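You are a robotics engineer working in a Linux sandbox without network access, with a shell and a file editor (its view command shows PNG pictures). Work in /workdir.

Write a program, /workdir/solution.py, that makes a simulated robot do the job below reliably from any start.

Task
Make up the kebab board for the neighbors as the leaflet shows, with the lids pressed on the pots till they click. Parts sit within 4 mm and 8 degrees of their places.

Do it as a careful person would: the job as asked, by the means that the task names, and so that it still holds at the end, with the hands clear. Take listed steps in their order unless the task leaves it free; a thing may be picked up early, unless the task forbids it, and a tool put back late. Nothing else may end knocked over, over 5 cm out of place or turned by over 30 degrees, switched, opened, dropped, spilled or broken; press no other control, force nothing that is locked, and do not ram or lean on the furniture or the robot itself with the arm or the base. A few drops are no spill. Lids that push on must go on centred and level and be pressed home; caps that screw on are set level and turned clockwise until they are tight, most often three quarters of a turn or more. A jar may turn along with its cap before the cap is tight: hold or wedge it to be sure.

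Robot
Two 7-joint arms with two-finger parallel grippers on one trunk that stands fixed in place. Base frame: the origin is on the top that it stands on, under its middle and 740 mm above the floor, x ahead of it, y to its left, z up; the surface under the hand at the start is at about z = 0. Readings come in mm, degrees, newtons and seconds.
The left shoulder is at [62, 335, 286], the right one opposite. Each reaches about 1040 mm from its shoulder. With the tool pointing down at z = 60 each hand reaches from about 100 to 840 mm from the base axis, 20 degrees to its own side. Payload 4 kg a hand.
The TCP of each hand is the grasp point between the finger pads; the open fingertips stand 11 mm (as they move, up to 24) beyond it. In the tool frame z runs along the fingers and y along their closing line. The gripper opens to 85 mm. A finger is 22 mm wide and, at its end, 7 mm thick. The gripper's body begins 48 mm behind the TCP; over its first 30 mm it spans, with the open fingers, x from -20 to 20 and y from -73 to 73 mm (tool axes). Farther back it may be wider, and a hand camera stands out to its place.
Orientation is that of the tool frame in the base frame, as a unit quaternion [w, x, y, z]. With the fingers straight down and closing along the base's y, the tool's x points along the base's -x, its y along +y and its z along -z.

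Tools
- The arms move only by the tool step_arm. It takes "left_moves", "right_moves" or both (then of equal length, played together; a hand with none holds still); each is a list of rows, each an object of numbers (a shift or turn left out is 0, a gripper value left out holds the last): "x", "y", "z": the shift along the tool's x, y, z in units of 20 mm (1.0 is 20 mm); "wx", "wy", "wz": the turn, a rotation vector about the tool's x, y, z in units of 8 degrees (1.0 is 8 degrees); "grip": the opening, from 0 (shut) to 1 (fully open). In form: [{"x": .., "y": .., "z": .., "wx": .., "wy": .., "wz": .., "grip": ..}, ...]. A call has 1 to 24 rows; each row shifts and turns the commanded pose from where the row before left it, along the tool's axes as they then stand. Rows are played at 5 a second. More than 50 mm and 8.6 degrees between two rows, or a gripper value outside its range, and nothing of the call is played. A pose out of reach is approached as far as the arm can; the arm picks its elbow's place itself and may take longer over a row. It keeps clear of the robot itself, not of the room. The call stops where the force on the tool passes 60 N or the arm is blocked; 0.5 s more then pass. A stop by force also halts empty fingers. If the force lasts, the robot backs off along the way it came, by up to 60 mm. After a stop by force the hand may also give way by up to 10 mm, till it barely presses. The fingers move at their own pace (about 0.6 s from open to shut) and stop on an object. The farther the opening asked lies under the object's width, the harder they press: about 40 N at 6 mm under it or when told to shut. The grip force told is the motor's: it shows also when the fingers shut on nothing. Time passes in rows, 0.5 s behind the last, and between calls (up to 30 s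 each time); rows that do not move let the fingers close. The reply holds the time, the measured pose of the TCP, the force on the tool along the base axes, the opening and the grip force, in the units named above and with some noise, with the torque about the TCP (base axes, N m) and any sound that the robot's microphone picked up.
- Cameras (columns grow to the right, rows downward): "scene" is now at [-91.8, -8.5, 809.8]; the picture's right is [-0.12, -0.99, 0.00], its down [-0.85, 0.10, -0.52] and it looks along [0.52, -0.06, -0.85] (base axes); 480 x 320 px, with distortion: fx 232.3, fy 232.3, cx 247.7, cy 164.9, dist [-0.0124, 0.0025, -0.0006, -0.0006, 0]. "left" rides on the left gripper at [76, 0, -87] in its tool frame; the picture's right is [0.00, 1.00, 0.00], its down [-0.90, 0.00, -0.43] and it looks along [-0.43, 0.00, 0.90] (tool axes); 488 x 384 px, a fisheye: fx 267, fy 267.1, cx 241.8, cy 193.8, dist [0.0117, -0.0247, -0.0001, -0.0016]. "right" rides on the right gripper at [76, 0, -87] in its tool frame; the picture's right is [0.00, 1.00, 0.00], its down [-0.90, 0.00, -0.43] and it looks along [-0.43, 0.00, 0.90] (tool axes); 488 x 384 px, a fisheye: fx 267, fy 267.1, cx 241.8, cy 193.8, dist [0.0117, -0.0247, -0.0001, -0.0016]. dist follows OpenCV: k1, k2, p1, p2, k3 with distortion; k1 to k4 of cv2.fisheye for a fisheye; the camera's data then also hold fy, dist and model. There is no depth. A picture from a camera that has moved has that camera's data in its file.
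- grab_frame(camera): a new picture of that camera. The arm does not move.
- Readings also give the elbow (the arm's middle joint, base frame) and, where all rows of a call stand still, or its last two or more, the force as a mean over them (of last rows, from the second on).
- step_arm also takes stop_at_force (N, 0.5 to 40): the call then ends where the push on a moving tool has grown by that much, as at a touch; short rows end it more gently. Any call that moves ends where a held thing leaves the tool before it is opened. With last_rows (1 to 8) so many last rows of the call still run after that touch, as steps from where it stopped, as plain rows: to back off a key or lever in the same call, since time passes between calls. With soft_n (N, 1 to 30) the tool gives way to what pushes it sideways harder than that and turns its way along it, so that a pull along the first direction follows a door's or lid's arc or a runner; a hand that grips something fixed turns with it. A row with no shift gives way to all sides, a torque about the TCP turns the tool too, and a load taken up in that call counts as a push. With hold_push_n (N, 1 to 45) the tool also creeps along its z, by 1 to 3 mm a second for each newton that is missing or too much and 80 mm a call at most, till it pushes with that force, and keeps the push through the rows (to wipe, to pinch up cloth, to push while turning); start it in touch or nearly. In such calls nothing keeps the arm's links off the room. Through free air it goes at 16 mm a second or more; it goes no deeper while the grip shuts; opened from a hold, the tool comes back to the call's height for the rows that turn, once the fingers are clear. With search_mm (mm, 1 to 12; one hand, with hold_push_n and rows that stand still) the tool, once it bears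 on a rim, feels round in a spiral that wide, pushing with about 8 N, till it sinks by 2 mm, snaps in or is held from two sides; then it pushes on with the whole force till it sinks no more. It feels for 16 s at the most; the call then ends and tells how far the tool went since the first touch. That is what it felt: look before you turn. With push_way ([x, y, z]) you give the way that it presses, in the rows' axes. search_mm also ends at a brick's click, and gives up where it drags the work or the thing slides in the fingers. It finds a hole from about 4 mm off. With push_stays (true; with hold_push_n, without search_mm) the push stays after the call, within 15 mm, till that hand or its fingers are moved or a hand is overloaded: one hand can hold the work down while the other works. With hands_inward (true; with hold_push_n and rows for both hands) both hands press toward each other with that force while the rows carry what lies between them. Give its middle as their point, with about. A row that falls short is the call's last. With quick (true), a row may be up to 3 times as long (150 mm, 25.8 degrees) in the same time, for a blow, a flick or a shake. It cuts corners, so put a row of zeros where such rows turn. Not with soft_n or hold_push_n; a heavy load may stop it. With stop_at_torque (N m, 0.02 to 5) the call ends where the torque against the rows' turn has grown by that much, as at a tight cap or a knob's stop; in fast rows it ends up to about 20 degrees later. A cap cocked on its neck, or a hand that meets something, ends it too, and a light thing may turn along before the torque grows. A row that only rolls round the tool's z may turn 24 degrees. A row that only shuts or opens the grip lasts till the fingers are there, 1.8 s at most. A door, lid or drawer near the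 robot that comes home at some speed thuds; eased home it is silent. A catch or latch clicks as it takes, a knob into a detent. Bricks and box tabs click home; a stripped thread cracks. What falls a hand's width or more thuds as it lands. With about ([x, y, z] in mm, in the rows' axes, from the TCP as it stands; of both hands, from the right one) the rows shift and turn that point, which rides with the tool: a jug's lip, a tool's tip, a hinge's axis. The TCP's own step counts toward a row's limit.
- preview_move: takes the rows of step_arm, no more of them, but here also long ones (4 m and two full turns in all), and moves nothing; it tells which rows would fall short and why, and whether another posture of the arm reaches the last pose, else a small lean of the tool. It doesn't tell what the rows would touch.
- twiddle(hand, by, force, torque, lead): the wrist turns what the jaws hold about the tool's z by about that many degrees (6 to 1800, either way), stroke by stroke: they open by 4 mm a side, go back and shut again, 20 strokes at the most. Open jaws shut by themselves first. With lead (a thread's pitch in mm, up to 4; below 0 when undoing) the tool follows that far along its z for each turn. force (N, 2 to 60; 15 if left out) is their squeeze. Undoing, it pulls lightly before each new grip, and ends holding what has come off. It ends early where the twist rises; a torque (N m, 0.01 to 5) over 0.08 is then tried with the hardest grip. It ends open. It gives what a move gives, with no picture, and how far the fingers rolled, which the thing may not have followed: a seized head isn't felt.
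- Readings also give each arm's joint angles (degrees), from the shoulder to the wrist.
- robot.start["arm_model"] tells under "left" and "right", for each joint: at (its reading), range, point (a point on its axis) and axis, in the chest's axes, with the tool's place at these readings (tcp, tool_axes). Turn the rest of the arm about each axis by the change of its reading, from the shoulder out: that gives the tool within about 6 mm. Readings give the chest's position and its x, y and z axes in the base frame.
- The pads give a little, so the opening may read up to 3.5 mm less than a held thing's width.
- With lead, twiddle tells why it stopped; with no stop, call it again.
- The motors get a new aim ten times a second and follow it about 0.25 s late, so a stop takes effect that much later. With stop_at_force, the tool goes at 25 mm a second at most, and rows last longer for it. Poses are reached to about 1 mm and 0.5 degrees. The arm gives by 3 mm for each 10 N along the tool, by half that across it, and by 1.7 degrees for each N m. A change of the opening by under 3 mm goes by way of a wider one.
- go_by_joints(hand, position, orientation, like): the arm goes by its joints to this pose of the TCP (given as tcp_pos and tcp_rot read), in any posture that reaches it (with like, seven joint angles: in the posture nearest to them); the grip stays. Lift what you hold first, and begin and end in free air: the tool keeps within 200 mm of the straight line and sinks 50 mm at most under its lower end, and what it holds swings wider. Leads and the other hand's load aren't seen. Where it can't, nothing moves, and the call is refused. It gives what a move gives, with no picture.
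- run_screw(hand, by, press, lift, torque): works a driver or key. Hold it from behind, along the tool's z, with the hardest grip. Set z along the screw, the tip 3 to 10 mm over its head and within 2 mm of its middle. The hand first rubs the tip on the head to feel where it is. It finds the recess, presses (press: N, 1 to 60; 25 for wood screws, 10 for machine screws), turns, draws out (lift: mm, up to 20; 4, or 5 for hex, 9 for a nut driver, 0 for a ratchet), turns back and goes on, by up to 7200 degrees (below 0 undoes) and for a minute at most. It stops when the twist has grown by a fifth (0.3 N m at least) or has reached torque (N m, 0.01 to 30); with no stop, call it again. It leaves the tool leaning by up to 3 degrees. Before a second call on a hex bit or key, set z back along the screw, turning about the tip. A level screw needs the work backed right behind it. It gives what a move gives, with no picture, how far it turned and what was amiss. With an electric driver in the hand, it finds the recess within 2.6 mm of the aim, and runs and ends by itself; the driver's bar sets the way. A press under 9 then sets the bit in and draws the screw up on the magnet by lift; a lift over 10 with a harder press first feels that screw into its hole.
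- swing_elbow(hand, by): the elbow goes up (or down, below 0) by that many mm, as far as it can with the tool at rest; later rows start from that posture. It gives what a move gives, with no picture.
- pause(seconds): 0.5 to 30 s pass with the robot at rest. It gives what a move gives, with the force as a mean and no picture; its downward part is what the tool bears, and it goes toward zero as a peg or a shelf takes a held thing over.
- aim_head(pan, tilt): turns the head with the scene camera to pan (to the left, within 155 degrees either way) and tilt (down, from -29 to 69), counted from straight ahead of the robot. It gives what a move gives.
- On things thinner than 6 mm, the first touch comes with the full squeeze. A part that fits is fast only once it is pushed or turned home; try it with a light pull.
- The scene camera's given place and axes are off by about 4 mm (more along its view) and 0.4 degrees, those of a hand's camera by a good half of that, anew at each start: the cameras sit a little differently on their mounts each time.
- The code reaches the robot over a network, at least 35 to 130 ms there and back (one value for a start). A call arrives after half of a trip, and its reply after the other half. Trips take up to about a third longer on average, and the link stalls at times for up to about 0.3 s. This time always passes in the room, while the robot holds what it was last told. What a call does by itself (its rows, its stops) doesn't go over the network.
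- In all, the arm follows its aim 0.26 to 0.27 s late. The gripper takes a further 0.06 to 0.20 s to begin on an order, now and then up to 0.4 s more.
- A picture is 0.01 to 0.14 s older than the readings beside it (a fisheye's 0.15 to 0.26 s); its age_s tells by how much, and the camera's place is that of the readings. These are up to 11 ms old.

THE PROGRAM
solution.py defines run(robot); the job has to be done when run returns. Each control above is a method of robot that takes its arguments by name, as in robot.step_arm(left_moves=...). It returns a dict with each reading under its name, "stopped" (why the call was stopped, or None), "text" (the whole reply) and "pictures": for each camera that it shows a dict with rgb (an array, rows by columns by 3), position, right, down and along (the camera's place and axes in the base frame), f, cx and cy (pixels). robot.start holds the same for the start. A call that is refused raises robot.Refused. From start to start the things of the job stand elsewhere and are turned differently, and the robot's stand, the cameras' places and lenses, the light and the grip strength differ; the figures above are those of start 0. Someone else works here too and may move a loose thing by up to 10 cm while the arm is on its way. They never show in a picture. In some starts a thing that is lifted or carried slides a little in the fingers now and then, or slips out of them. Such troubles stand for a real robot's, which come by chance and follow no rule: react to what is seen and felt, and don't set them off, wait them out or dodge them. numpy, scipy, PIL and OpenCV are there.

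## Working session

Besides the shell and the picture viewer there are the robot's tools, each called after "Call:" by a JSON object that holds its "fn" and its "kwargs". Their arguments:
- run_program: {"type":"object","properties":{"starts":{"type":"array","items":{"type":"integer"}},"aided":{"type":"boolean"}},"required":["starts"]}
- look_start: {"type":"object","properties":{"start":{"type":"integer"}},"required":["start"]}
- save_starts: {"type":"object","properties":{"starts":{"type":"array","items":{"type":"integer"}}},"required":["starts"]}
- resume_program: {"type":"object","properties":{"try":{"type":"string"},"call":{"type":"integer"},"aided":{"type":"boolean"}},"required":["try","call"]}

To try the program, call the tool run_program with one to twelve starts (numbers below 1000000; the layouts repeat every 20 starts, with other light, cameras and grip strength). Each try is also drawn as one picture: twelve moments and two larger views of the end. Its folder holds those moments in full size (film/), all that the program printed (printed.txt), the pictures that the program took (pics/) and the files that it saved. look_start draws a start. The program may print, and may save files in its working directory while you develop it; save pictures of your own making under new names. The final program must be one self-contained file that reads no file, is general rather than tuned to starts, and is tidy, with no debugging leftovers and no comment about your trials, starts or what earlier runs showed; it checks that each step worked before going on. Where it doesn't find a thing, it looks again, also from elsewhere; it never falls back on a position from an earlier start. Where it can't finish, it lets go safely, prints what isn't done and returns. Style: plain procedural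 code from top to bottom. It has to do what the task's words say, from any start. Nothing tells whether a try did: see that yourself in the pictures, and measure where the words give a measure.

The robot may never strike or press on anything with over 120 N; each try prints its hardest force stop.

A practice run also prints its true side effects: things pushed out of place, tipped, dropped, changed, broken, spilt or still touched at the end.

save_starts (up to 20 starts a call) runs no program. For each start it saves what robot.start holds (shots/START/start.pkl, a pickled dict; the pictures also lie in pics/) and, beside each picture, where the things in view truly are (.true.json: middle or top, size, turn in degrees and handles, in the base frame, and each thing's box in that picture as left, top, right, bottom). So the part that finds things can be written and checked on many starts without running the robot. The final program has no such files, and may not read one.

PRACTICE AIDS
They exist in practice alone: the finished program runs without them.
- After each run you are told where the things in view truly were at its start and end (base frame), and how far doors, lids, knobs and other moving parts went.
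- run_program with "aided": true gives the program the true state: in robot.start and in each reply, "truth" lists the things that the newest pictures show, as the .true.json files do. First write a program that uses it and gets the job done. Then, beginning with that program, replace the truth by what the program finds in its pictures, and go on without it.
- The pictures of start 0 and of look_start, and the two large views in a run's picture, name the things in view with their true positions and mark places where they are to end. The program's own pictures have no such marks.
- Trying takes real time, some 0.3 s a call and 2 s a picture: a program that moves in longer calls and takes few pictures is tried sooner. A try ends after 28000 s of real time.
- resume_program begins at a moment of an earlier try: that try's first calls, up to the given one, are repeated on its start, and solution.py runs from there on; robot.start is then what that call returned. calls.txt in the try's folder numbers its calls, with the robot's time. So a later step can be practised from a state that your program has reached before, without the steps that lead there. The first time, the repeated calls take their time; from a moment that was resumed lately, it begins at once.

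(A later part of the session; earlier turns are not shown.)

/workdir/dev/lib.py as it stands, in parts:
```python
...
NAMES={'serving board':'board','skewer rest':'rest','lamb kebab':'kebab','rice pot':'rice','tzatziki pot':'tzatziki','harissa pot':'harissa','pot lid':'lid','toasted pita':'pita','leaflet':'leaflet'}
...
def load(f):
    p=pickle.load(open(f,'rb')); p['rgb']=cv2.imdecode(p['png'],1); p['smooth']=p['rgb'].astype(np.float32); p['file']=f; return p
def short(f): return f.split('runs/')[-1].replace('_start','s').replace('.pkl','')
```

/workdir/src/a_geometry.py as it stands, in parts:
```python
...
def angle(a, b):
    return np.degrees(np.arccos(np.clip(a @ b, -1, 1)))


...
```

```bash
cd /workdir && cat src/e_job.py; cat dev/rec.py dev/aided.py dev/log.py dev/stat.py dev/lib.py dev/build.sh
```

```text
# ---------------------------------------------------------------- keeping track of the room

HOVER = 110


def waiting(kind):
    return [thing for thing in THINGS if thing['kind'] == kind and thing['step'] is None]


def placed(step):
    return next((thing for thing in THINGS if thing['step'] == step), None)


def forget(thing):
    THINGS[:] = [other for other in THINGS if other is not thing]


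def covers(but=None):
    """What can hide a thing from a camera."""
    return [solid for thing in THINGS if thing is not but for solid in solids_of(thing['kind'], thing['pose'])]


def in_view(pic, thing):
    corners = put(thing['pose'], KINDS[thing['kind']]['hulls'][0])
    eye = pic['eye'][:3, 3]
    return (in_frame(pic, project(pic, put(inv(pic['eye']), corners))).all()
            and norm(thing['pose'][:2, 3] - eye[:2]) < 0.8 * eye[2]
            and hidden(eye, corners, pic['blockers'] + covers(thing)).mean() < 0.3)


def scan(pic):
    """Brings the list of waiting things up to date with a picture."""
    kinds = {kind for step, (kind, _) in enumerate(STEPS) if not placed(step)}
    found = recognise(pic, kinds)
    for thing in list(THINGS):
        again = any(distance(other['pose'][:3, 3], solids_of(thing['kind'], thing['pose'])[0]) < 12 for other in found)
        if thing['step'] is None and (again or pic['camera'] in HANDS and in_view(pic, thing)):
            forget(thing)
    THINGS.extend(found)


def set_board(place):
    for thing in THINGS:
        if thing['step'] is not None:
            thing['pose'] = place @ inv(STATE['board']) @ thing['pose']
    STATE['board'] = place


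def overview():
    """Takes a picture of the whole table, corrected by the board in it."""
    for hand in HANDS:
        park(hand)
    pic = look('scene')
    pic['eye'] = pic['eye'] @ STATE['scene_mount']
    pic['blockers'] = STATE['leaflets']
    return pic


def survey():
    """Finds the board, the wall and the leaflets, and calibrates the cameras on the board."""
    for hand in HANDS:
        park(hand)
    for tilt in (60, 66, 52):
        call('aim_head', pan=0, tilt=tilt)
        pic = look('scene')
        board, edges = find_board(pic)
        if edges > 0.6:
            break
    else:
        raise RuntimeError('the board was not found')
    STATE['board'] = board
    balance_colours(pic)
    leaflets = [solid for place in find_leaflets(pic) for solid in solids_of('leaflet', place)]
    ROOM.extend(leaflets)
    for hand in HANDS:
        calibrate(hand)
    STATE['scene_mount'] = fit('board', STATE['board'], [pic], (0,) * 6, mount_sigma=(4, 4, 6, 0.5, 0.5, 0.4))[3]
    del ROOM[len(ROOM) - len(leaflets):]
    pic['eye'] = pic['eye'] @ STATE['scene_mount']
    STATE['leaflets'] = [solid for place in find_leaflets(pic) for solid in solids_of('leaflet', place)]
    wall = STATE['wall'] = find_wall(pic)
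    ROOM.extend([*STATE['leaflets'], np.array([(-1.0, 0, 0, wall)]),
                 planes_of(prism(rectangle(110, 3000, wall), 200, 240))])
    scan(overview())


def calibrate(hand):
    """Looks at the board from four sides to find its pose and how the camera sits on its mount."""
    middle, pics = put(STATE['board'], (0, 0, 28)), []
    x, y, _ = middle - SHOULDER[hand]
    for turn, height in ((60, 200), (150, 150), (215, 190), (300, 130))[::1 if hand == 'left' else -1]:
        pics.append(view(middle, height, [hand], [np.degrees(np.arctan2(y, x)) + turn], [0]))
    board = fit('board', STATE['board'], pics[:1], (8, 8, 0, 0, 0, 2))[0]
    board, edges, _, mount = fit('board', board, pics, (3, 3, 0, 0, 0, 1), mount_sigma=(2, 2, 2, 0.4, 0.4, 0.4))
    if edges < 0.6:
        raise RuntimeError('the board does not look as expected')
    STATE['board'], ARMS[hand]['mount'] = board, mount
    balance_colours(pics[1])


def search(kind, near):
    """Looks for a thing: where it was last, then over the whole table."""
    spots = [] if near is None else [near]
    sides = (1, -1) if kind in ('rest', 'kebab') else (-1, 1)
    spots += [None] + [np.array([x, side * y + STATE['board'][1, 3], 0]) for side in sides for x, y in SURVEY]
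    for spot in spots:
        if waiting(kind):
            return
        scan(overview() if spot is None else view(spot * (1, 1, 0) + (0, 0, 20), 220))
    if not waiting(kind):
        raise RuntimeError('no %s was found' % kind)


SURVEY = ((300, 400), (180, 480), (150, 250), (520, 400), (330, 580), (540, 600), (150, 50))


# ---------------------------------------------------------------- picking up

def grips_of(kind):
    """The tool poses, in a thing's frame, that can hold it, each with what its slant costs."""
    spec = KINDS[kind]
    slants = [(lean, 0) for lean in (0, 10, -10, 20, -20, 30, -30, 40, -40)]
    slants += [(0, roll) for roll in (8, -8, 16, -16) if kind == 'kebab']
    for lean, roll in slants:
        slope, rise = np.sin(np.radians(lean)), 27 * abs(np.sin(np.radians(roll)))
        grip = pose(turn=(roll, 0, 0)) @ tool_pose((16 * slope, 0, spec['tip'] + 11 * abs(slope) + rise), 0, lean)
        yield grip @ pose((0, 0, -fingertip(spec['width']))), (lean ** 2 + 8 * roll ** 2) / 12


def seat_of(step):
    kind, place = STEPS[step]
    if kind == 'lid':
        return raised(placed(step - 3)['pose'], 19)
    return STATE['board'] @ place


def plan(thing, step):
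    """The cheapest way to hold a thing both where it is and at its seat: cost, hand and grip."""
    kind, options = thing['kind'], []
    spec, solids = KINDS[kind], obstacles(thing)
    spins = np.array([level((0, 0, 0), spin) for spin in sorted({0, 180, *spec['spins']})])
    for hand in HANDS:
        for grip, slant in grips_of(kind):
            if options and slant >= min(option[0] for option in options):
                continue
            there = trouble(hand, thing['pose'] @ spins @ grip, spec['opening'], solids, (0, 40, HOVER))[0]
            seated = trouble(hand, seat_of(step) @ spins @ grip, spec['opening'], solids, (0, 40, HOVER))[0]
            cost = there + (seated if kind == 'kebab' else seated.min()) + slant + 25 * ARMS[hand]['parked']
            options.append((cost.min(), hand, spins[cost.argmin()] @ grip))
    return min(options, key=lambda option: option[0])


def holds(hand, kind):
    return -5 < gap_of(hand) - KINDS[kind]['width'] < 3


def withdraw(hand, by=HOVER):
    move(hand, ARMS[hand]['aim'] @ pose((0, 0, -by)))


def pick(step):
    """Tries to pick up a thing for this step. Gives the hand and the thing, or None."""
    kind = STEPS[step][0]
    spec = KINDS[kind]
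    search(kind, STATE.get('last_seen'))
    _, hand, grip, thing = min(((*plan(thing, step), thing) for thing in waiting(kind)),
                               key=lambda option: option[0] - 50 * option[3]['score'])
    expected = thing['pose']
    STATE['last_seen'] = expected[:3, 3]
    travel(hand, expected @ grip @ pose((0, 0, -HOVER)), ahead=HOVER)
    forget(thing)
    scan(look(hand))
    thing = min(waiting(kind), key=lambda other: apart(other['pose'], expected), default=None)
    if not thing or apart(thing['pose'], expected) > 25:
        return None
    thing['pose'] = nearest_spin(kind, thing['pose'], expected)
    if norm(turn_of(inv(expected) @ thing['pose'])) > 12:
        return None

    move(hand, thing['pose'] @ grip @ pose((0, 0, -40)), gap=spec['opening'])
    place, edges, _, _ = fit(kind, thing['pose'], [look(hand)], (3 if kind != 'pita' else 0.3, 3, 0.7, 0, 0, 2), seated=True)
    if edges < 0.45 or apart(place, thing['pose']) > 8:
        withdraw(hand, HOVER - 40)
        set_gap(hand, OPEN)
        return None
    thing['pose'] = nearest_spin(kind, place, thing['pose'])
    goal = thing['pose'] @ grip
    steer(hand, goal @ pose((0, 0, -36)))
    feel(hand, goal[:3, 3] - tool_of(hand)[:3, 3], 6)
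    if apart(goal, tool_of(hand)) < 4:
        set_gap(hand, 0)
    if not holds(hand, kind):
        set_gap(hand, spec['opening'])
        withdraw(hand)
        set_gap(hand, OPEN)
        return None

    ROOM.extend(stand_of(thing))
    forget(thing)
    thing['in_hand'] = inv(tool_of(hand)) @ thing['pose']
    thing['in_hand'][1, 3] = 0
    shift(hand, (0, 0, 30), 8)
    withdraw(hand, 70)
    return hand, thing


def nearest_spin(kind, place, like):
    """Of the poses in which a thing looks the same, the one that is turned most like another."""
    spins = KINDS[kind]['spins']
    if len(spins) > 2:
        across = inv(place)[:3, :3] @ like[:3, 0]
        spins = [np.degrees(np.arctan2(across[1], across[0]))]
    return max((place @ level((0, 0, 0), spin) for spin in spins), key=lambda option: option[:3, 0] @ like[:3, 0])


# ---------------------------------------------------------------- setting down

def load_of(thing):
    """A held thing as balls in the tool frame."""
    corners = np.concatenate(KINDS[thing['kind']]['hulls'])
    low, high = corners.min(0), corners.max(0)
    points = grid(np.linspace(low[0], high[0], 7), (low[1], high[1]), (low[2], high[2]))
    return np.c_[put(thing['in_hand'], points), np.full(len(points), 5)]


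def measure(hand, thing, step):
    """Looks at how the thing sits in the fingers and where its seat is. Tells whether both were seen."""
    kind, tool, pic = thing['kind'], tool_of(hand), look(hand)
    tool = tool_of(hand)
    place, edges, _, _ = fit(kind, tool @ thing['in_hand'], [pic], (4, 0.3, 4, 0.5, 6, 0.5) if kind != 'pita' else (0.3, 0.3, 1, 0.3, 0.3, 0.3), pivot=tool)
    thing['in_hand'] = inv(tool) @ place
    held = solids_of(kind, place)
    board, board_edges, _, _ = fit('board', STATE['board'], [pic], (2, 2, 0, 0, 0, 0.5), blockers=covers() + held)
    if board_edges > 0.5:
        set_board(board)
    if kind == 'lid':
        pot = placed(step - 3)
        place, pot_edges, _, _ = fit(pot['kind'], pot['pose'], [pic], (1, 1, 0, 0, 0, 0), blockers=held)
        if pot_edges > 0.45:
            pot['pose'] = place
    return edges > 0.4 and board_edges > 0.5


def deliver(hand, thing, step):
    """Tries to set a held thing into its seat. Tells whether it went in; if not, it may still be held."""
    kind = thing['kind']
    spec = KINDS[kind]
    seats = np.array([seat_of(step) @ level((0, 0, 0), spin) for spin in spec['spins']])
    seat = seats[trouble(hand, seats @ inv(thing['in_hand']), spec['opening'], obstacles(), (0, 40, HOVER))[0].argmin()]
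    travel(hand, raised(seat @ inv(thing['in_hand']), 80), load=load_of(thing), ahead=80)
    low = spec['depth'] + 9
    for height in (low, low - 3):
        if not holds(hand, kind) or not measure(hand, thing, step):
            return False
        seat = nearest_spin(kind, seat_of(step), seat)
        goal = seat @ inv(thing['in_hand'])
        steer(hand, raised(goal, height))
    for height in (low - 5, low - 7):
        steer(hand, raised(goal, height), 0.7, stop_at_force=4)
    if not holds(hand, kind):
        return False
    feel(hand, (0, 0, goal[2, 3] - tool_of(hand)[2, 3] - 5), 4, 3)
    if not holds(hand, kind):
        return False
    if kind == 'lid':
        STATE['clicked'] or press(hand, 18)
    if tool_of(hand)[2, 3] - goal[2, 3] > 3:
        shift(hand, (0, 0, 30))
        return False
    set_gap(hand, spec['opening'])
    withdraw(hand)
    THINGS.append(dict(thing, pose=seat, step=step))
    return True


def press(hand, force):
    call('step_arm', **{hand + '_moves': [{}] * 8}, hold_push_n=force)
    ARMS[hand]['aim'] = tool_of(hand)


def verify(hand, step):
    """Checks that the thing just set down sits in its place; if not, it counts as waiting again."""
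    thing = placed(step)
    set_gap(hand, OPEN)
    place, edges, _, _ = fit(thing['kind'], thing['pose'], [look(hand)], (2, 2, 1, 2, 2, 2), seated=True, blockers=covers(thing))
    thing['pose'] = level(place[:3, 3] * (1, 1, 0) + (0, 0, thing['pose'][2, 3]), turn_of(place)[2])
    return True


def do_step(step):
    STATE['last_seen'] = None
    for _ in range(10):
        picked = pick(step)
        if not picked:
            continue
        hand, thing = picked
        STATE['clicked'] = False
        for _ in range(4):
            if not holds(hand, thing['kind']):
                STATE['last_seen'] = tool_of(hand)[:3, 3]
                set_gap(hand, OPEN)
                break
            if deliver(hand, thing, step):
                if verify(hand, step):
                    return
                break
        else:
            raise RuntimeError('the %s would not go in' % thing['kind'])
    raise RuntimeError('the %s could not be set in its place' % STEPS[step][0])


def job(robot):
    begin(robot)
    survey()
    for step in range(len(STEPS)):
        do_step(step)
    overview()


# ---------------------------------------------------------------- development harness
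import pickle, time, traceback
np.set_printoptions(precision=1, suppress=True, linewidth=200)
NAMES={'serving board':'board','skewer rest':'rest','lamb kebab':'kebab','rice pot':'rice','tzatziki pot':'tzatziki','harissa pot':'harissa','pot lid':'lid','toasted pita':'pita','leaflet':'leaflet'}
DEV=dict(n=0,calls=0,truth=None,log=[],t0=time.time())
def tpose(t):
    c=list(t['centre'])
    if t['name']=='serving board': c[2]=0
    return level(c,t.get('yaw',0))
def tw(T): return np.r_[T[:3,3],turn_of(T)]
def say(*a):
    with open('log.txt','a') as f: print('[%d t%.0f p%d]'%(DEV['calls'],STATE['reading']['t'],DEV['n']),*a,file=f)
def stack(): return [f.name for f in traceback.extract_stack() if f.name in globals() and f.name not in('stack','look','call','run')]
class Proxy:
    def __init__(s,robot): s._r=robot; s.start=robot.start; s.Refused=robot.Refused; DEV['truth']=robot.start.get('truth')
    def __getattr__(s,name):
        def f(**k):
            try: r=getattr(s._r,name)(**k)
            except s.Refused as e: say('REFUSED',name,e,{a:b for a,b in k.items() if 'moves' not in a}); raise
            DEV['calls']+=1
            if 'truth' in r: DEV['truth']=r['truth']
            if name!='grab_frame':
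                ex=[l for l in r['text'].split('\n') if not l.startswith(('t:','left_','right_','chest','head','left joints allow','right joints allow'))]
                DEV['log'].append(dict(n=DEV['calls'],name=name,stack=stack(),keys=[x for x in k],ex=ex,r={a:b for a,b in r.items() if a not in('pictures','text')}))
                ex=[e for e in ex if e and 'changed by as much as was asked' not in e]
                if ex: say('/'.join(stack()[3:6]),'!!',*ex)
            return r
        return f
_look=look
def look(camera):
    pic=_look(camera)
    d={k:v for k,v in pic.items() if k not in('smooth','rgb')}
    d.update(png=cv2.imencode('.png',pic['rgb'])[1],truth=DEV['truth'],stack=stack(),call=DEV['calls'],t=STATE['reading']['t'],things=[{k:v for k,v in t.items()} for t in THINGS],board=STATE.get('board'),step=DEV.get('step'),held=DEV.get('held') and dict(DEV['held']),room=list(ROOM),white=STATE.get('balance'),
             tool=tool_of(camera) if camera in HANDS else None,gap=gap_of(camera) if camera in HANDS else None)
    pickle.dump(d,open('p%03d.pkl'%DEV['n'],'wb')); pic['truth']=DEV['truth']; DEV['n']+=1
    return pic
def coordinates(hand,T): return np.r_[T[:3,3],np.degrees(np.arctan2(-T[1,0],-T[0,0])),angle(T[:3,2],np.array([0,0,-1.]))],posture(hand).astype(int)
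_route=route
def route(hand,goal,sw,balls,seed):
    t0=time.process_time(); r=_route(hand,goal,sw,balls,seed)
    if seed or len(r)!=1: say('  route',hand,'seed',seed,'stops',len(r),'cpu %.1f'%(time.process_time()-t0),goal[:3,3])
    return r
def harness(job,robot):
    try: job(Proxy(robot))
    except Exception:
        print(traceback.format_exc()); say(traceback.format_exc())
    say('end; cpu %.0f wall %.0f'%(time.process_time(),time.time()-DEV['t0']))
    pickle.dump(DEV['log'],open('calls.pkl','wb'))
# ---- truth-based recognition and logging
def truths(pic,kind=None): return [t for t in (pic['truth'] or []) if t['name'] in NAMES and (kind is None or NAMES[t['name']]==kind)]
def recognise(pic,kinds):
    out=[]
    for t in truths(pic):
        k=NAMES[t['name']]; P=tpose(t)
        if k not in kinds or any(x['step'] is not None and x['kind']==k and apart(x['pose'],P)<12 for x in THINGS): continue
        if t['tilt']>8 or abs(P[2,3]-KINDS[k]['height'])>5: say('ODD',t)
        if t['tilt']>25: raise RuntimeError('tilted')
        out.append(dict(kind=k,pose=P,step=None,score=1))
    return out
_fit=fit
def fit(kind,place,pics,sigma,*a,**k):
    r=_fit(kind,place,pics,sigma,*a,**k); st=stack()
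    if st and st[-1]=='fit': st=st[:-1]
    if st and st[-1] in('pick','measure','verify','calibrate'):
        ts=[t for t in (pics[-1].get('truth') or []) if NAMES.get(t['name'])==kind]; x=''
        if ts:
            t=min(ts,key=lambda t:apart(tpose(t),r[0])); T=tpose(t); dy=(np.degrees(np.arctan2(r[0][1,0],r[0][0,0]))-t['yaw']+90)%180-90
            x='err %s yaw %.1f tilt %.0f/%d'%(r[0][:3,3]-T[:3,3],dy if len(KINDS[kind].get('spins',[0]))<3 else 0,angle(r[0][:3,2],np.array([0,0,1.])),t['tilt'])
        say('  fit',st[-1],kind,'q %.2f v %.2f'%r[1:3],'moved',tw(inv(place)@r[0]),x)
    return r
def wrap(name,before=None,after=None):
    f=globals()[name]
    def g(*a,**k):
        if before: before(*a,**k)
        r=f(*a,**k)
        if after: after(r,*a,**k)
        return r
    globals()[name]=g
wrap('do_step',lambda s:(DEV.update(step=s,held=None),say('STEP',s,STEPS[s][0])))
wrap('pick',lambda s:DEV.update(held=None),lambda r,s:(DEV.update(held=r and r[1]),say(' pick ->',r and (r[0],'gap',gap_of(r[0]),coordinates(r[0],tool_of(r[0]))))))
wrap('deliver',None,lambda r,h,t,s:(say(' deliver ->',r,'gap',gap_of(h),*coordinates(h,tool_of(h))),r and DEV.update(held=None)))
wrap('plan',None,lambda r,t,s:say('  plan',t['kind'],t['pose'][:3,3],'cost %.0f'%r[0],r[1],'lean %.0f'%angle(r[2][:3,2],np.array([0,0,-1.]))))
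wrap('feel',None,lambda r,h,w,*a,**k:say('  feel free' if r else '  feel touch',np.array(w,float),'at',tool_of(h)[:3,3],'F',STATE['reading'][h+'_ft_force']))
wrap('press',None,lambda r,h,*a:say('  press',tool_of(h)[:3,3],'F',STATE['reading'][h+'_ft_force']))
wrap('search',lambda k,n:waiting(k) or say('  search',k,n))
def run(robot): harness(job,robot)
wrap('steer',None,lambda r,h,g,*a,**k:'deliver' in stack() and say('    steer off',tw(inv(g)@tool_of(h))))
def recognise(pic,kinds):
    out=[]
    for t in truths(pic):
        k=NAMES[t['name']]; P=tpose(t)
        if k not in kinds or any(x['step'] is not None and x['kind']==k and apart(x['pose'],P)<12 for x in THINGS): continue
        if t['tilt']>8 or abs(P[2,3]-KINDS[k]['height'])>5:
            if t not in DEV.setdefault('odd',[]): DEV['odd'].append(t); say('ODD',t)
            if t['tilt']>15 and k!='kebab' or P[2,3]>70: continue
        out.append(dict(kind=k,pose=P,step=None,score=1))
    return out
_pick=pick
def pick(step):
    r=_pick(step); DEV['hand']=r and r[0]; return r
_search=search
def search(kind,near):
    if DEV.get('hand') and near is not None:
        h=DEV['hand']; say('LOST',kind,near); DEV['hand']=None
        for dx,dy,hh,yaw in ((0,0,220,180),(40,-50,170,110),(-30,50,170,250)):
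            try: scan(view(np.array([min(near[0]+dx,600),near[1]+dy,20]),hh,[h],[yaw-30,yaw,yaw+30]))
            except RuntimeError as e: say(e)
        scan(overview())
    if not waiting(kind) and any(NAMES[t['name']]==kind for t in DEV.get('odd',[])): raise RuntimeError('lost')
    _search(kind,near)
def job(robot):
    begin(robot); survey()
    for step in range(len(STEPS)):
        DEV['hand']=None
        if STEPS[step][0]=='lid' and not placed(step-3): continue
        try: do_step(step)
        except RuntimeError as e:
            say('GAVE UP',e)
            for h in HANDS:
                if gap_of(h)<80: set_gap(h,OPEN); withdraw(h,60)
    overview()
import sys,pickle,glob,json,time,os
for f in sorted(glob.glob('/workdir/src/[a-y]_*.py')): exec(compile(open(f).read(),f,'exec'))
np.set_printoptions(precision=2,suppress=True,linewidth=190)
NAMES={'serving board':'board','skewer rest':'rest','lamb kebab':'kebab','rice pot':'rice','tzatziki pot':'tzatziki','harissa pot':'harissa','pot lid':'lid','toasted pita':'pita','leaflet':'leaflet'}
def tpose(t):
    c=list(t['centre'])
    if t['name']=='serving board': c[2]=0
    return level(c,t.get('yaw',0))
def qpose(p,q):
    T=np.eye(4); T[:3,:3]=Rotation.from_quat([*q[1:],q[0]]).as_matrix(); T[:3,3]=p; return T
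def draw(im,pic,kind,place,seated=False,col=(0,255,0),sc=2,blockers=()):
    px,n,_,_=edge_samples(kind,place,pic,place,np.eye(4),seated,list(blockers))
    for (u,v) in px: cv2.circle(im,(int((u+.5)*sc*8-4),int((v+.5)*sc*8-4)),8,col,-1,cv2.LINE_AA,3)
def big(pic,sc=2,g=0.8): return cv2.resize((255*(pic['rgb']/255.)**g).astype(np.uint8),None,fx=sc,fy=sc,interpolation=cv2.INTER_CUBIC)
def sheet(ims,nc,name='a',labels=None,flip=True):
    H=max(i.shape[0] for i in ims);W=max(i.shape[1] for i in ims); out=[]
    for k,i in enumerate(ims):
        if flip and abs(i.shape[0]/i.shape[1]-384/488)<0.003: i=i[::-1,::-1]
        c=np.zeros((H,W,3),np.uint8); c[:i.shape[0],:i.shape[1]]=i
        if labels: cv2.putText(c,labels[k],(4,14),0,0.45,(255,255,0),1)
        out.append(c)
    while len(out)%nc: out.append(out[0]*0)
    cv2.imwrite(f'/workdir/out/{name}.png',np.vstack([np.hstack(out[i:i+nc]) for i in range(0,len(out),nc)])[:,:,::-1])
def tw(T): return np.r_[T[:3,3],turn_of(T)]
def load(f):
    p=pickle.load(open(f,'rb')); p['rgb']=cv2.imdecode(p['png'],1); p['smooth']=p['rgb'].astype(np.float32); p['file']=f; return p
def short(f): return f.split('runs/')[-1].replace('_start','s').replace('.pkl','')
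#!/bin/bash
cd /workdir; cat src/[a-z]_*.py "$@" > solution.py; python3 -m py_compile solution.py && wc -l solution.py
```

```bash
cd /workdir && grep -n "STEP\|deliver ->" runs/013_start7/log.txt | head -60; awk '/STEP 3 /,/STEP 5 /' runs/013_start7/log.txt | cut -c1-200 | head -80
```

```text
10:[38 t94 p10] STEP 0 rest
26:[62 t127 p14]  deliver -> True gap 27.7 [358.7 -23.3 171.6  94.9   0.3] [ 20  37 -47  94  30  62   8]
28:[65 t130 p15] STEP 1 rest
44:[90 t166 p19]  deliver -> True gap 28.1 [209.5 -35.7 178.5  95.2   0.4] [ 43  24 -33 106  16  53   0]
46:[93 t168 p20] STEP 2 kebab
63:[116 t201 p24]  deliver -> True gap 42.1 [ 288.8 -105.4  178.9    4.     0.4] [ 34  39 -47  87  31  66  87]
65:[119 t204 p25] STEP 3 kebab
81:[142 t234 p29]  deliver -> True gap 42.3 [287.5 -55.2 182.9   5.6   0.2] [ 26  36 -52  95  31  63  86]
83:[145 t237 p30] STEP 4 kebab
98:[167 t266 p34]  deliver -> False gap 29.4 [283.6  -5.  103.6   5.    2.2] [ 25  37 -47 111  40  47  79]
108:[178 t277 p36]  deliver -> False gap 29.4 [283.2  -5.1 102.5   5.2   3. ] [ 24  38 -49 112  43  48  76]
118:[189 t288 p38]  deliver -> False gap 29.4 [281.6  -4.5 100.9   4.6   2.9] [ 25  38 -49 112  43  48  76]
128:[200 t299 p40]  deliver -> False gap 29.4 [283.9  -3.9 101.    4.9   3. ] [ 24  38 -49 112  44  48  75]
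130:[202 t302 p40] STEP 5 kebab
145:[225 t334 p44]  deliver -> True gap 42.0 [300.2  47.  179.3   5.7  10.1] [  4  33 -58 105  21  61 104]
147:[228 t336 p45] STEP 6 rice
163:[253 t378 p49]  deliver -> True gap 70.0 [ 272.3 -181.8  167.3 -175.4   22.2] [-17  35 -62 114  18  67 -51]
165:[256 t380 p50] STEP 7 tzatziki
184:[289 t418 p57]  deliver -> False gap 52.6 [ 293.1 -183.2  103.  -160.1   10.4] [ -7  33 -52 123  30  49 -45]
194:[300 t429 p59]  deliver -> False gap 52.6 [ 291.9 -180.9  100.6 -160.    13.2] [ -7  36 -52 121  29  51 -44]
204:[311 t440 p61]  deliver -> False gap 52.6 [ 292.7 -183.9  100.5 -160.     8.7] [ -7  32 -51 125  31  46 -45]
214:[322 t451 p63]  deliver -> False gap 52.6 [ 292.2 -182.1   91.4 -160.     7.4] [ -7  34 -52 127  35  44 -50]
216:[324 t453 p63] STEP 8 harissa
231:[347 t482 p67]  deliver -> True gap 70.2 [ 403.9 -182.6  165.1  170.4   19.6] [-14  40 -50  95  18  72 -49]
233:[350 t485 p68] STEP 9 lid
252:[373 t516 p72]  deliver -> True gap 74.7 [ 243.5 -176.2  186.3 -144.9   10. ] [-18  24 -74 122  22  62 -33]
254:[376 t518 p73] STEP 11 lid
272:[399 t552 p77]  deliver -> True gap 74.6 [ 367.8 -178.1  188.     4.6    0.9] [-23  27 -67 114  31  57 124]
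274:[402 t555 p78] STEP 12 pita
291:[426 t586 p82]  deliver -> True gap 29.9 [ 377.5 -264.4  190.6  -85.1    0.5] [-26  16 -46 117  14  52  67]
293:[429 t589 p83] STEP 13 pita
309:[453 t620 p87]  deliver -> True gap 30.0 [ 304.4 -252.8  189.7  -84.4    9.6] [-25  12 -60 125  23  55  45]
311:[456 t622 p88] STEP 14 pita
326:[480 t654 p92]  deliver -> True gap 30.0 [ 226.2 -220.8  178.4  -84.6   30. ] [ 22  21 -46 125  28  71   7]
[119 t204 p25] STEP 3 kebab
[119 t204 p25]   plan kebab [302. 386.  13.] cost 16 left lean 10
[119 t204 p25]   plan kebab [360. 273.  17.] cost 5 left lean 0
[119 t204 p25]   plan kebab [338. 198.  17.] cost 4 left lean 0
[125 t211 p27]   fit pick kebab q 0.69 v 1.00 moved [ 0.3 -0.1  0.2  0.   0.  -0.5] err [ 0.3 -0.1  0.2] yaw -0.5 tilt 0/0
[127 t215 p27]   feel free [ -0.1  -0.2 -36.8] at [337.7 199.5  31.9] F [1.0, -0.6, 0.2]
[130 t219 p27]  pick -> ('left', 'gap', 29.7, (array([340.1, 197.4, 130.9,   0.5,   0.3]), array([-21,  30, -63, 124,  38,  47, 112])))
[133 t224 p28]   fit measure kebab q 0.63 v 0.84 moved [-1.   0.4  3.7  0.2  0.  -0.6] err [-1.6 -0.2  3.6] yaw 0.2 tilt 0/1
[133 t224 p28]   fit measure board q 0.87 v 0.58 moved [ 0.8 -0.4  0.   0.   0.   0.1] err [-0.1 -0.2  0. ] yaw -0.1 tilt 0/0
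[134 t226 p28]     steer off [-0.3 -0.8  0.7 -0.2 -0.2  0.3]
[136 t227 p29]   fit measure kebab q 0.63 v 0.86 moved [ 0.2 -0.  -2.2  0.  -0.7 -0. ] err [-0.9 -0.1  1.6] yaw -0.4 tilt 1/1
[136 t227 p29]   fit measure board q 0.86 v 0.39 moved [-0.6  0.2  0.   0.   0.  -0.1] err [0.1 0.4 0. ] yaw -0.2 tilt 0/0
[137 t228 p29]     steer off [-0.7 -0.5 -0.3 -0.3  0.1 -0.3]
[138 t229 p29]     steer off [ 0.6 -0.4 -0.8  0.2  0.1  0.2]
[139 t230 p29]     steer off [-0.4  0.2  0.6 -0.3  0.1 -0.3]
[140 t232 p29]   feel touch [  0.    0.  -15.4] at [287.3 -54.2  71. ] F [0.9, -0.4, -0.1]
[142 t234 p29]  deliver -> True gap 42.3 [287.5 -55.2 182.9   5.6   0.2] [ 26  36 -52  95  31  63  86]
[145 t237 p30]   fit verify kebab q 0.74 v 0.83 moved [ 0.7  0.3  0.2 -0.1 -1.3  0.4] err [-0.8  0.5  0.2] yaw 0.2 tilt 1/5
[145 t237 p30] STEP 4 kebab
[145 t237 p30]   plan kebab [302. 386.  13.] cost 16 left lean 10
[145 t237 p30]   plan kebab [360. 273.  17.] cost 5 left lean 0
[151 t245 p32]   fit pick kebab q 0.72 v 1.00 moved [ 0.   0.5  0.2  0.   0.  -0.1] err [0.1 0.5 0.2] yaw -0.1 tilt 0/0
[153 t248 p32]   feel free [ -0.2  -0.5 -35.5] at [360.1 274.7  29.4] F [-0.4, -1.1, 0.3]
[156 t252 p32]  pick -> ('left', 'gap', 29.4, (array([360.5, 274. , 130.4, -10. ,   0.2]), array([-37,  31, -64, 125,  39,  47, 136])))
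[159 t257 p33]   fit measure kebab q 0.64 v 0.84 moved [-1.6  0.4  3.3  0.2  1.4 -0. ] err [-1.   0.   2.8] yaw -0.3 tilt 1/1
[159 t257 p33]   fit measure board q 0.87 v 0.50 moved [0.3 0.  0.  0.  0.  0. ] err [0.2 0.1 0. ] yaw -0.1 tilt 0/0
[160 t259 p33]     steer off [ 0.4  0.7 -0.6 -0.3 -0.1 -0.1]
[162 t260 p34]   fit measure kebab q 0.61 v 0.90 moved [-0.3 -0.1  0.4 -0.   0.8 -0. ] err [-1.8  0.5  3.4] yaw 0.0 tilt 1/2
[162 t260 p34]   fit measure board q 0.88 v 0.29 moved [-0.6  0.2  0.   0.   0.   0.1] err [0.4 0.7 0. ] yaw -0.1 tilt 0/0
[163 t262 p34]     steer off [-0.3  0.1  0.7  0.3  0.2 -0. ]
[164 t263 p34]     steer off [ 0.1 -0.3  0.1 -0.2 -0.2  0. ]
[165 t263 p34]     steer off [-0.6  0.7  0.4 -0.2 -0.2  0. ]
[166 t265 p34]   feel touch [  0.    0.  -15.6] at [283.8  -5.3  71.7] F [0.1, -0.2, -0.6]
[167 t266 p34]  deliver -> False gap 29.4 [283.6  -5.  103.6   5.    2.2] [ 25  37 -47 111  40  47  79]
[170 t268 p35]   fit measure kebab q 0.65 v 0.81 moved [ 0.2  0.1  0.6  0.1 -1.9  0. ] err [-1.6  0.7  3.5] yaw -0.0 tilt 2/2
[170 t268 p35]   fit measure board q 0.87 v 0.50 moved [ 0.5 -0.5  0.   0.   0.  -0.1] err [-0.1  0.1  0. ] yaw -0.2 tilt 0/0
[171 t271 p35]     steer off [-0.  -0.1 -0.1  0.  -0.2  0.2]
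[173 t272 p36]   fit measure kebab q 0.64 v 0.90 moved [-0.1 -0.1 -0.5 -0.   2.4  0. ] err [-1.9  0.6  4.1] yaw -0.4 tilt 2/1
[173 t272 p36]   fit measure board q 0.87 v 0.29 moved [-0.2  0.4  0.   0.   0.   0. ] err [0.3 0.3 0. ] yaw -0.1 tilt 0/0
[174 t273 p36]     steer off [ 0.2  0.2 -0.5  0.2  0.1 -0.3]
[175 t274 p36]     steer off [-0.1  0.4  0.1 -0.3  0.1  0.3]
[176 t275 p36]     steer off [ 0.1  0.4  0.6  0.2 -0.3 -0.3]
[177 t276 p36]   feel touch [  0.    0.  -15.4] at [282.9  -5.2  71.3] F [0.1, 0.5, -0.5]
[178 t277 p36]  deliver -> False gap 29.4 [283.2  -5.1 102.5   5.2   3. ] [ 24  38 -49 112  43  48  76]
[181 t280 p37]   fit measure kebab q 0.63 v 0.84 moved [ 0.   0.1  0.5  0.  -1.6  0. ] err [-1.2  0.1  3.6] yaw 0.1 tilt 2/2
[181 t280 p37]   fit measure board q 0.87 v 0.49 moved [0.3 0.5 0.  0.  0.  0.1] err [0.8 0.1 0. ] yaw -0.0 tilt 0/0
[182 t282 p37]     steer off [-0.1  0.4 -0.8  0.1 -0.3  0.1]
[184 t283 p38]   fit measure kebab q 0.61 v 0.90 moved [-0.2 -0.1 -0.5 -0.   1.6 -0. ] err [-2.3 -0.1  3.6] yaw -0.1 tilt 1/2
[184 t283 p38]   fit measure board q 0.85 v 0.29 moved [-0.2 -0.7  0.   0.   0.  -0.2] err [0.1 0.3 0. ] yaw -0.2 tilt 0/0
[185 t284 p38]     steer off [ 0.2  0.2  0.4  0.1  0.3 -0.2]
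[186 t285 p38]     steer off [-0.8  0.2  0.7  0.1  0.4 -0. ]
[187 t286 p38]     steer off [ 0.5  0.3 -0.2 -0.3 -0.2  0.4]
[188 t287 p38]   feel touch [  0.    0.  -16.1] at [282.   -5.1  71.1] F [-0.5, -0.3, -0.2]
[189 t288 p38]  deliver -> False gap 29.4 [281.6  -4.5 100.9   4.6   2.9] [ 25  38 -49 112  43  48  76]
[192 t290 p39]   fit measure kebab q 0.62 v 0.81 moved [ 0.1  0.   1.4  0.  -2.9 -0. ] err [-2.  -0.3  4.9] yaw -0.0 tilt 3/2
[192 t290 p39]   fit measure board q 0.87 v 0.49 moved [ 0.1 -0.   0.   0.   0.   0. ] err [0.  0.2 0. ] yaw -0.1 tilt 0/0
[193 t293 p39]     steer off [ 0.5  1.5 -1.   0.1  0.   0. ]
[195 t294 p40]   fit measure kebab q 0.64 v 0.90 moved [ 0.1 -0.  -1.1 -0.   3.2  0.1] err [-1.3  0.4  4.2] yaw -0.1 tilt 3/2
[195 t294 p40]   fit measure board q 0.87 v 0.28 moved [-0.2  0.   0.   0.   0.   0. ] err [0.  0.5 0. ] yaw -0.1 tilt 0/0
[196 t295 p40]     steer off [-0.7 -0.5  0.7 -0.1  0.1  0. ]
[197 t296 p40]     steer off [-0.8 -0.8  0.1 -0.1  0.1  0. ]
[198 t297 p40]     steer off [ 0.3  0.6  0.4 -0.1  0.1  0. ]
[199 t298 p40]   feel touch [  0.    0.  -15.6] at [282.1  -5.1  70.7] F [-0.3, -0.5, 0.2]
[200 t299 p40]  deliver -> False gap 29.4 [283.9  -3.9 101.    4.9   3. ] [ 24  38 -49 112  44  48  75]
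[200 t299 p40] GAVE UP the kebab would not go in
[202 t302 p40] STEP 5 kebab
```

View /workdir/start0/pics/000_scene.png

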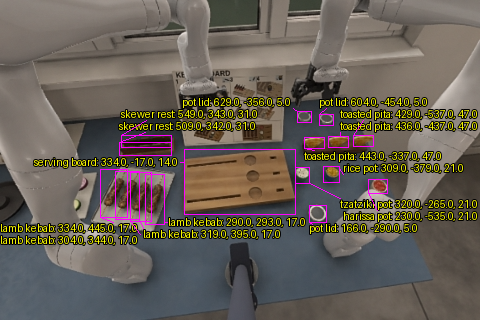

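```bash
cd /workdir && cat > dev/s3.py <<'EOF'
exec(open('/workdir/dev/lib.py').read())
# true slide of held things, from truth in 'measure' pictures vs in_hand at pick
for d in sorted(glob.glob('runs/013_*'))+['runs/012_start0']:
    last=None
    for f in sorted(glob.glob(d+'/p*.pkl')):
        p=pickle.load(open(f,'rb'))
        if 'measure' not in p['stack'] or not p['held']: continue
        h=p['held']; k=h['kind']
        if last!=p['step']: ih=h['in_hand'].copy(); first=True
        else: first=False
        last=p['step']
        ts=[t for t in p['truth'] if NAMES.get(t['name'])==k]
        P=p['tool']@ih
        if not ts: continue
        t=min(ts,key=lambda t:norm(np.array(t['centre'])-P[:3,3]))
        e=inv(p['tool'])[:3,:3]@(np.array(t['centre'])-P[:3,3]); tilt=angle(P[:3,2],np.array([0,0,1.]))
        if first and (norm(e)>1.8 or abs(t['tilt']-tilt)>2): print(short(f),p['step'],k,'off',e,'tilt %.0f true %d'%(tilt,t['tilt']),'gap',p['gap'])
EOF
python3 dev/s3.py
```

```text
013s1/p017 1 rest off [ 0.57 -0.28  4.22] tilt 0 true 0 gap 7.8
013s1/p060 9 lid off [-0.4  -0.52  2.02] tilt 0 true 4 gap 57.8
013s10/p024 2 kebab off [-0.36 -0.51 -0.3 ] tilt 0 true 4 gap 29.3
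013s4/p082 14 pita off [-0.13 -0.3   2.15] tilt 0 true 3 gap 9.3
013s5/p032 4 kebab off [ 0.88  0.22 -0.14] tilt 0 true 3 gap 29.5
013s6/p012 0 rest off [ 1.45 -0.24 20.86] tilt 0 true 1 gap 8.0
013s6/p070 12 pita off [0.69 0.36 6.22] tilt 0 true 0 gap 9.1
013s7/p017 1 rest off [-0.28  0.39  6.96] tilt 0 true 0 gap 7.8
013s8/p012 0 rest off [ 0.71 -0.31  2.46] tilt 0 true 0 gap 7.6
013s9/p057 9 lid off [-1.62  0.31  0.86] tilt 0 true 0 gap 57.9
012s0/p075 12 pita off [-3.83  0.28 -1.06] tilt 0 true 1 gap 9.5
```

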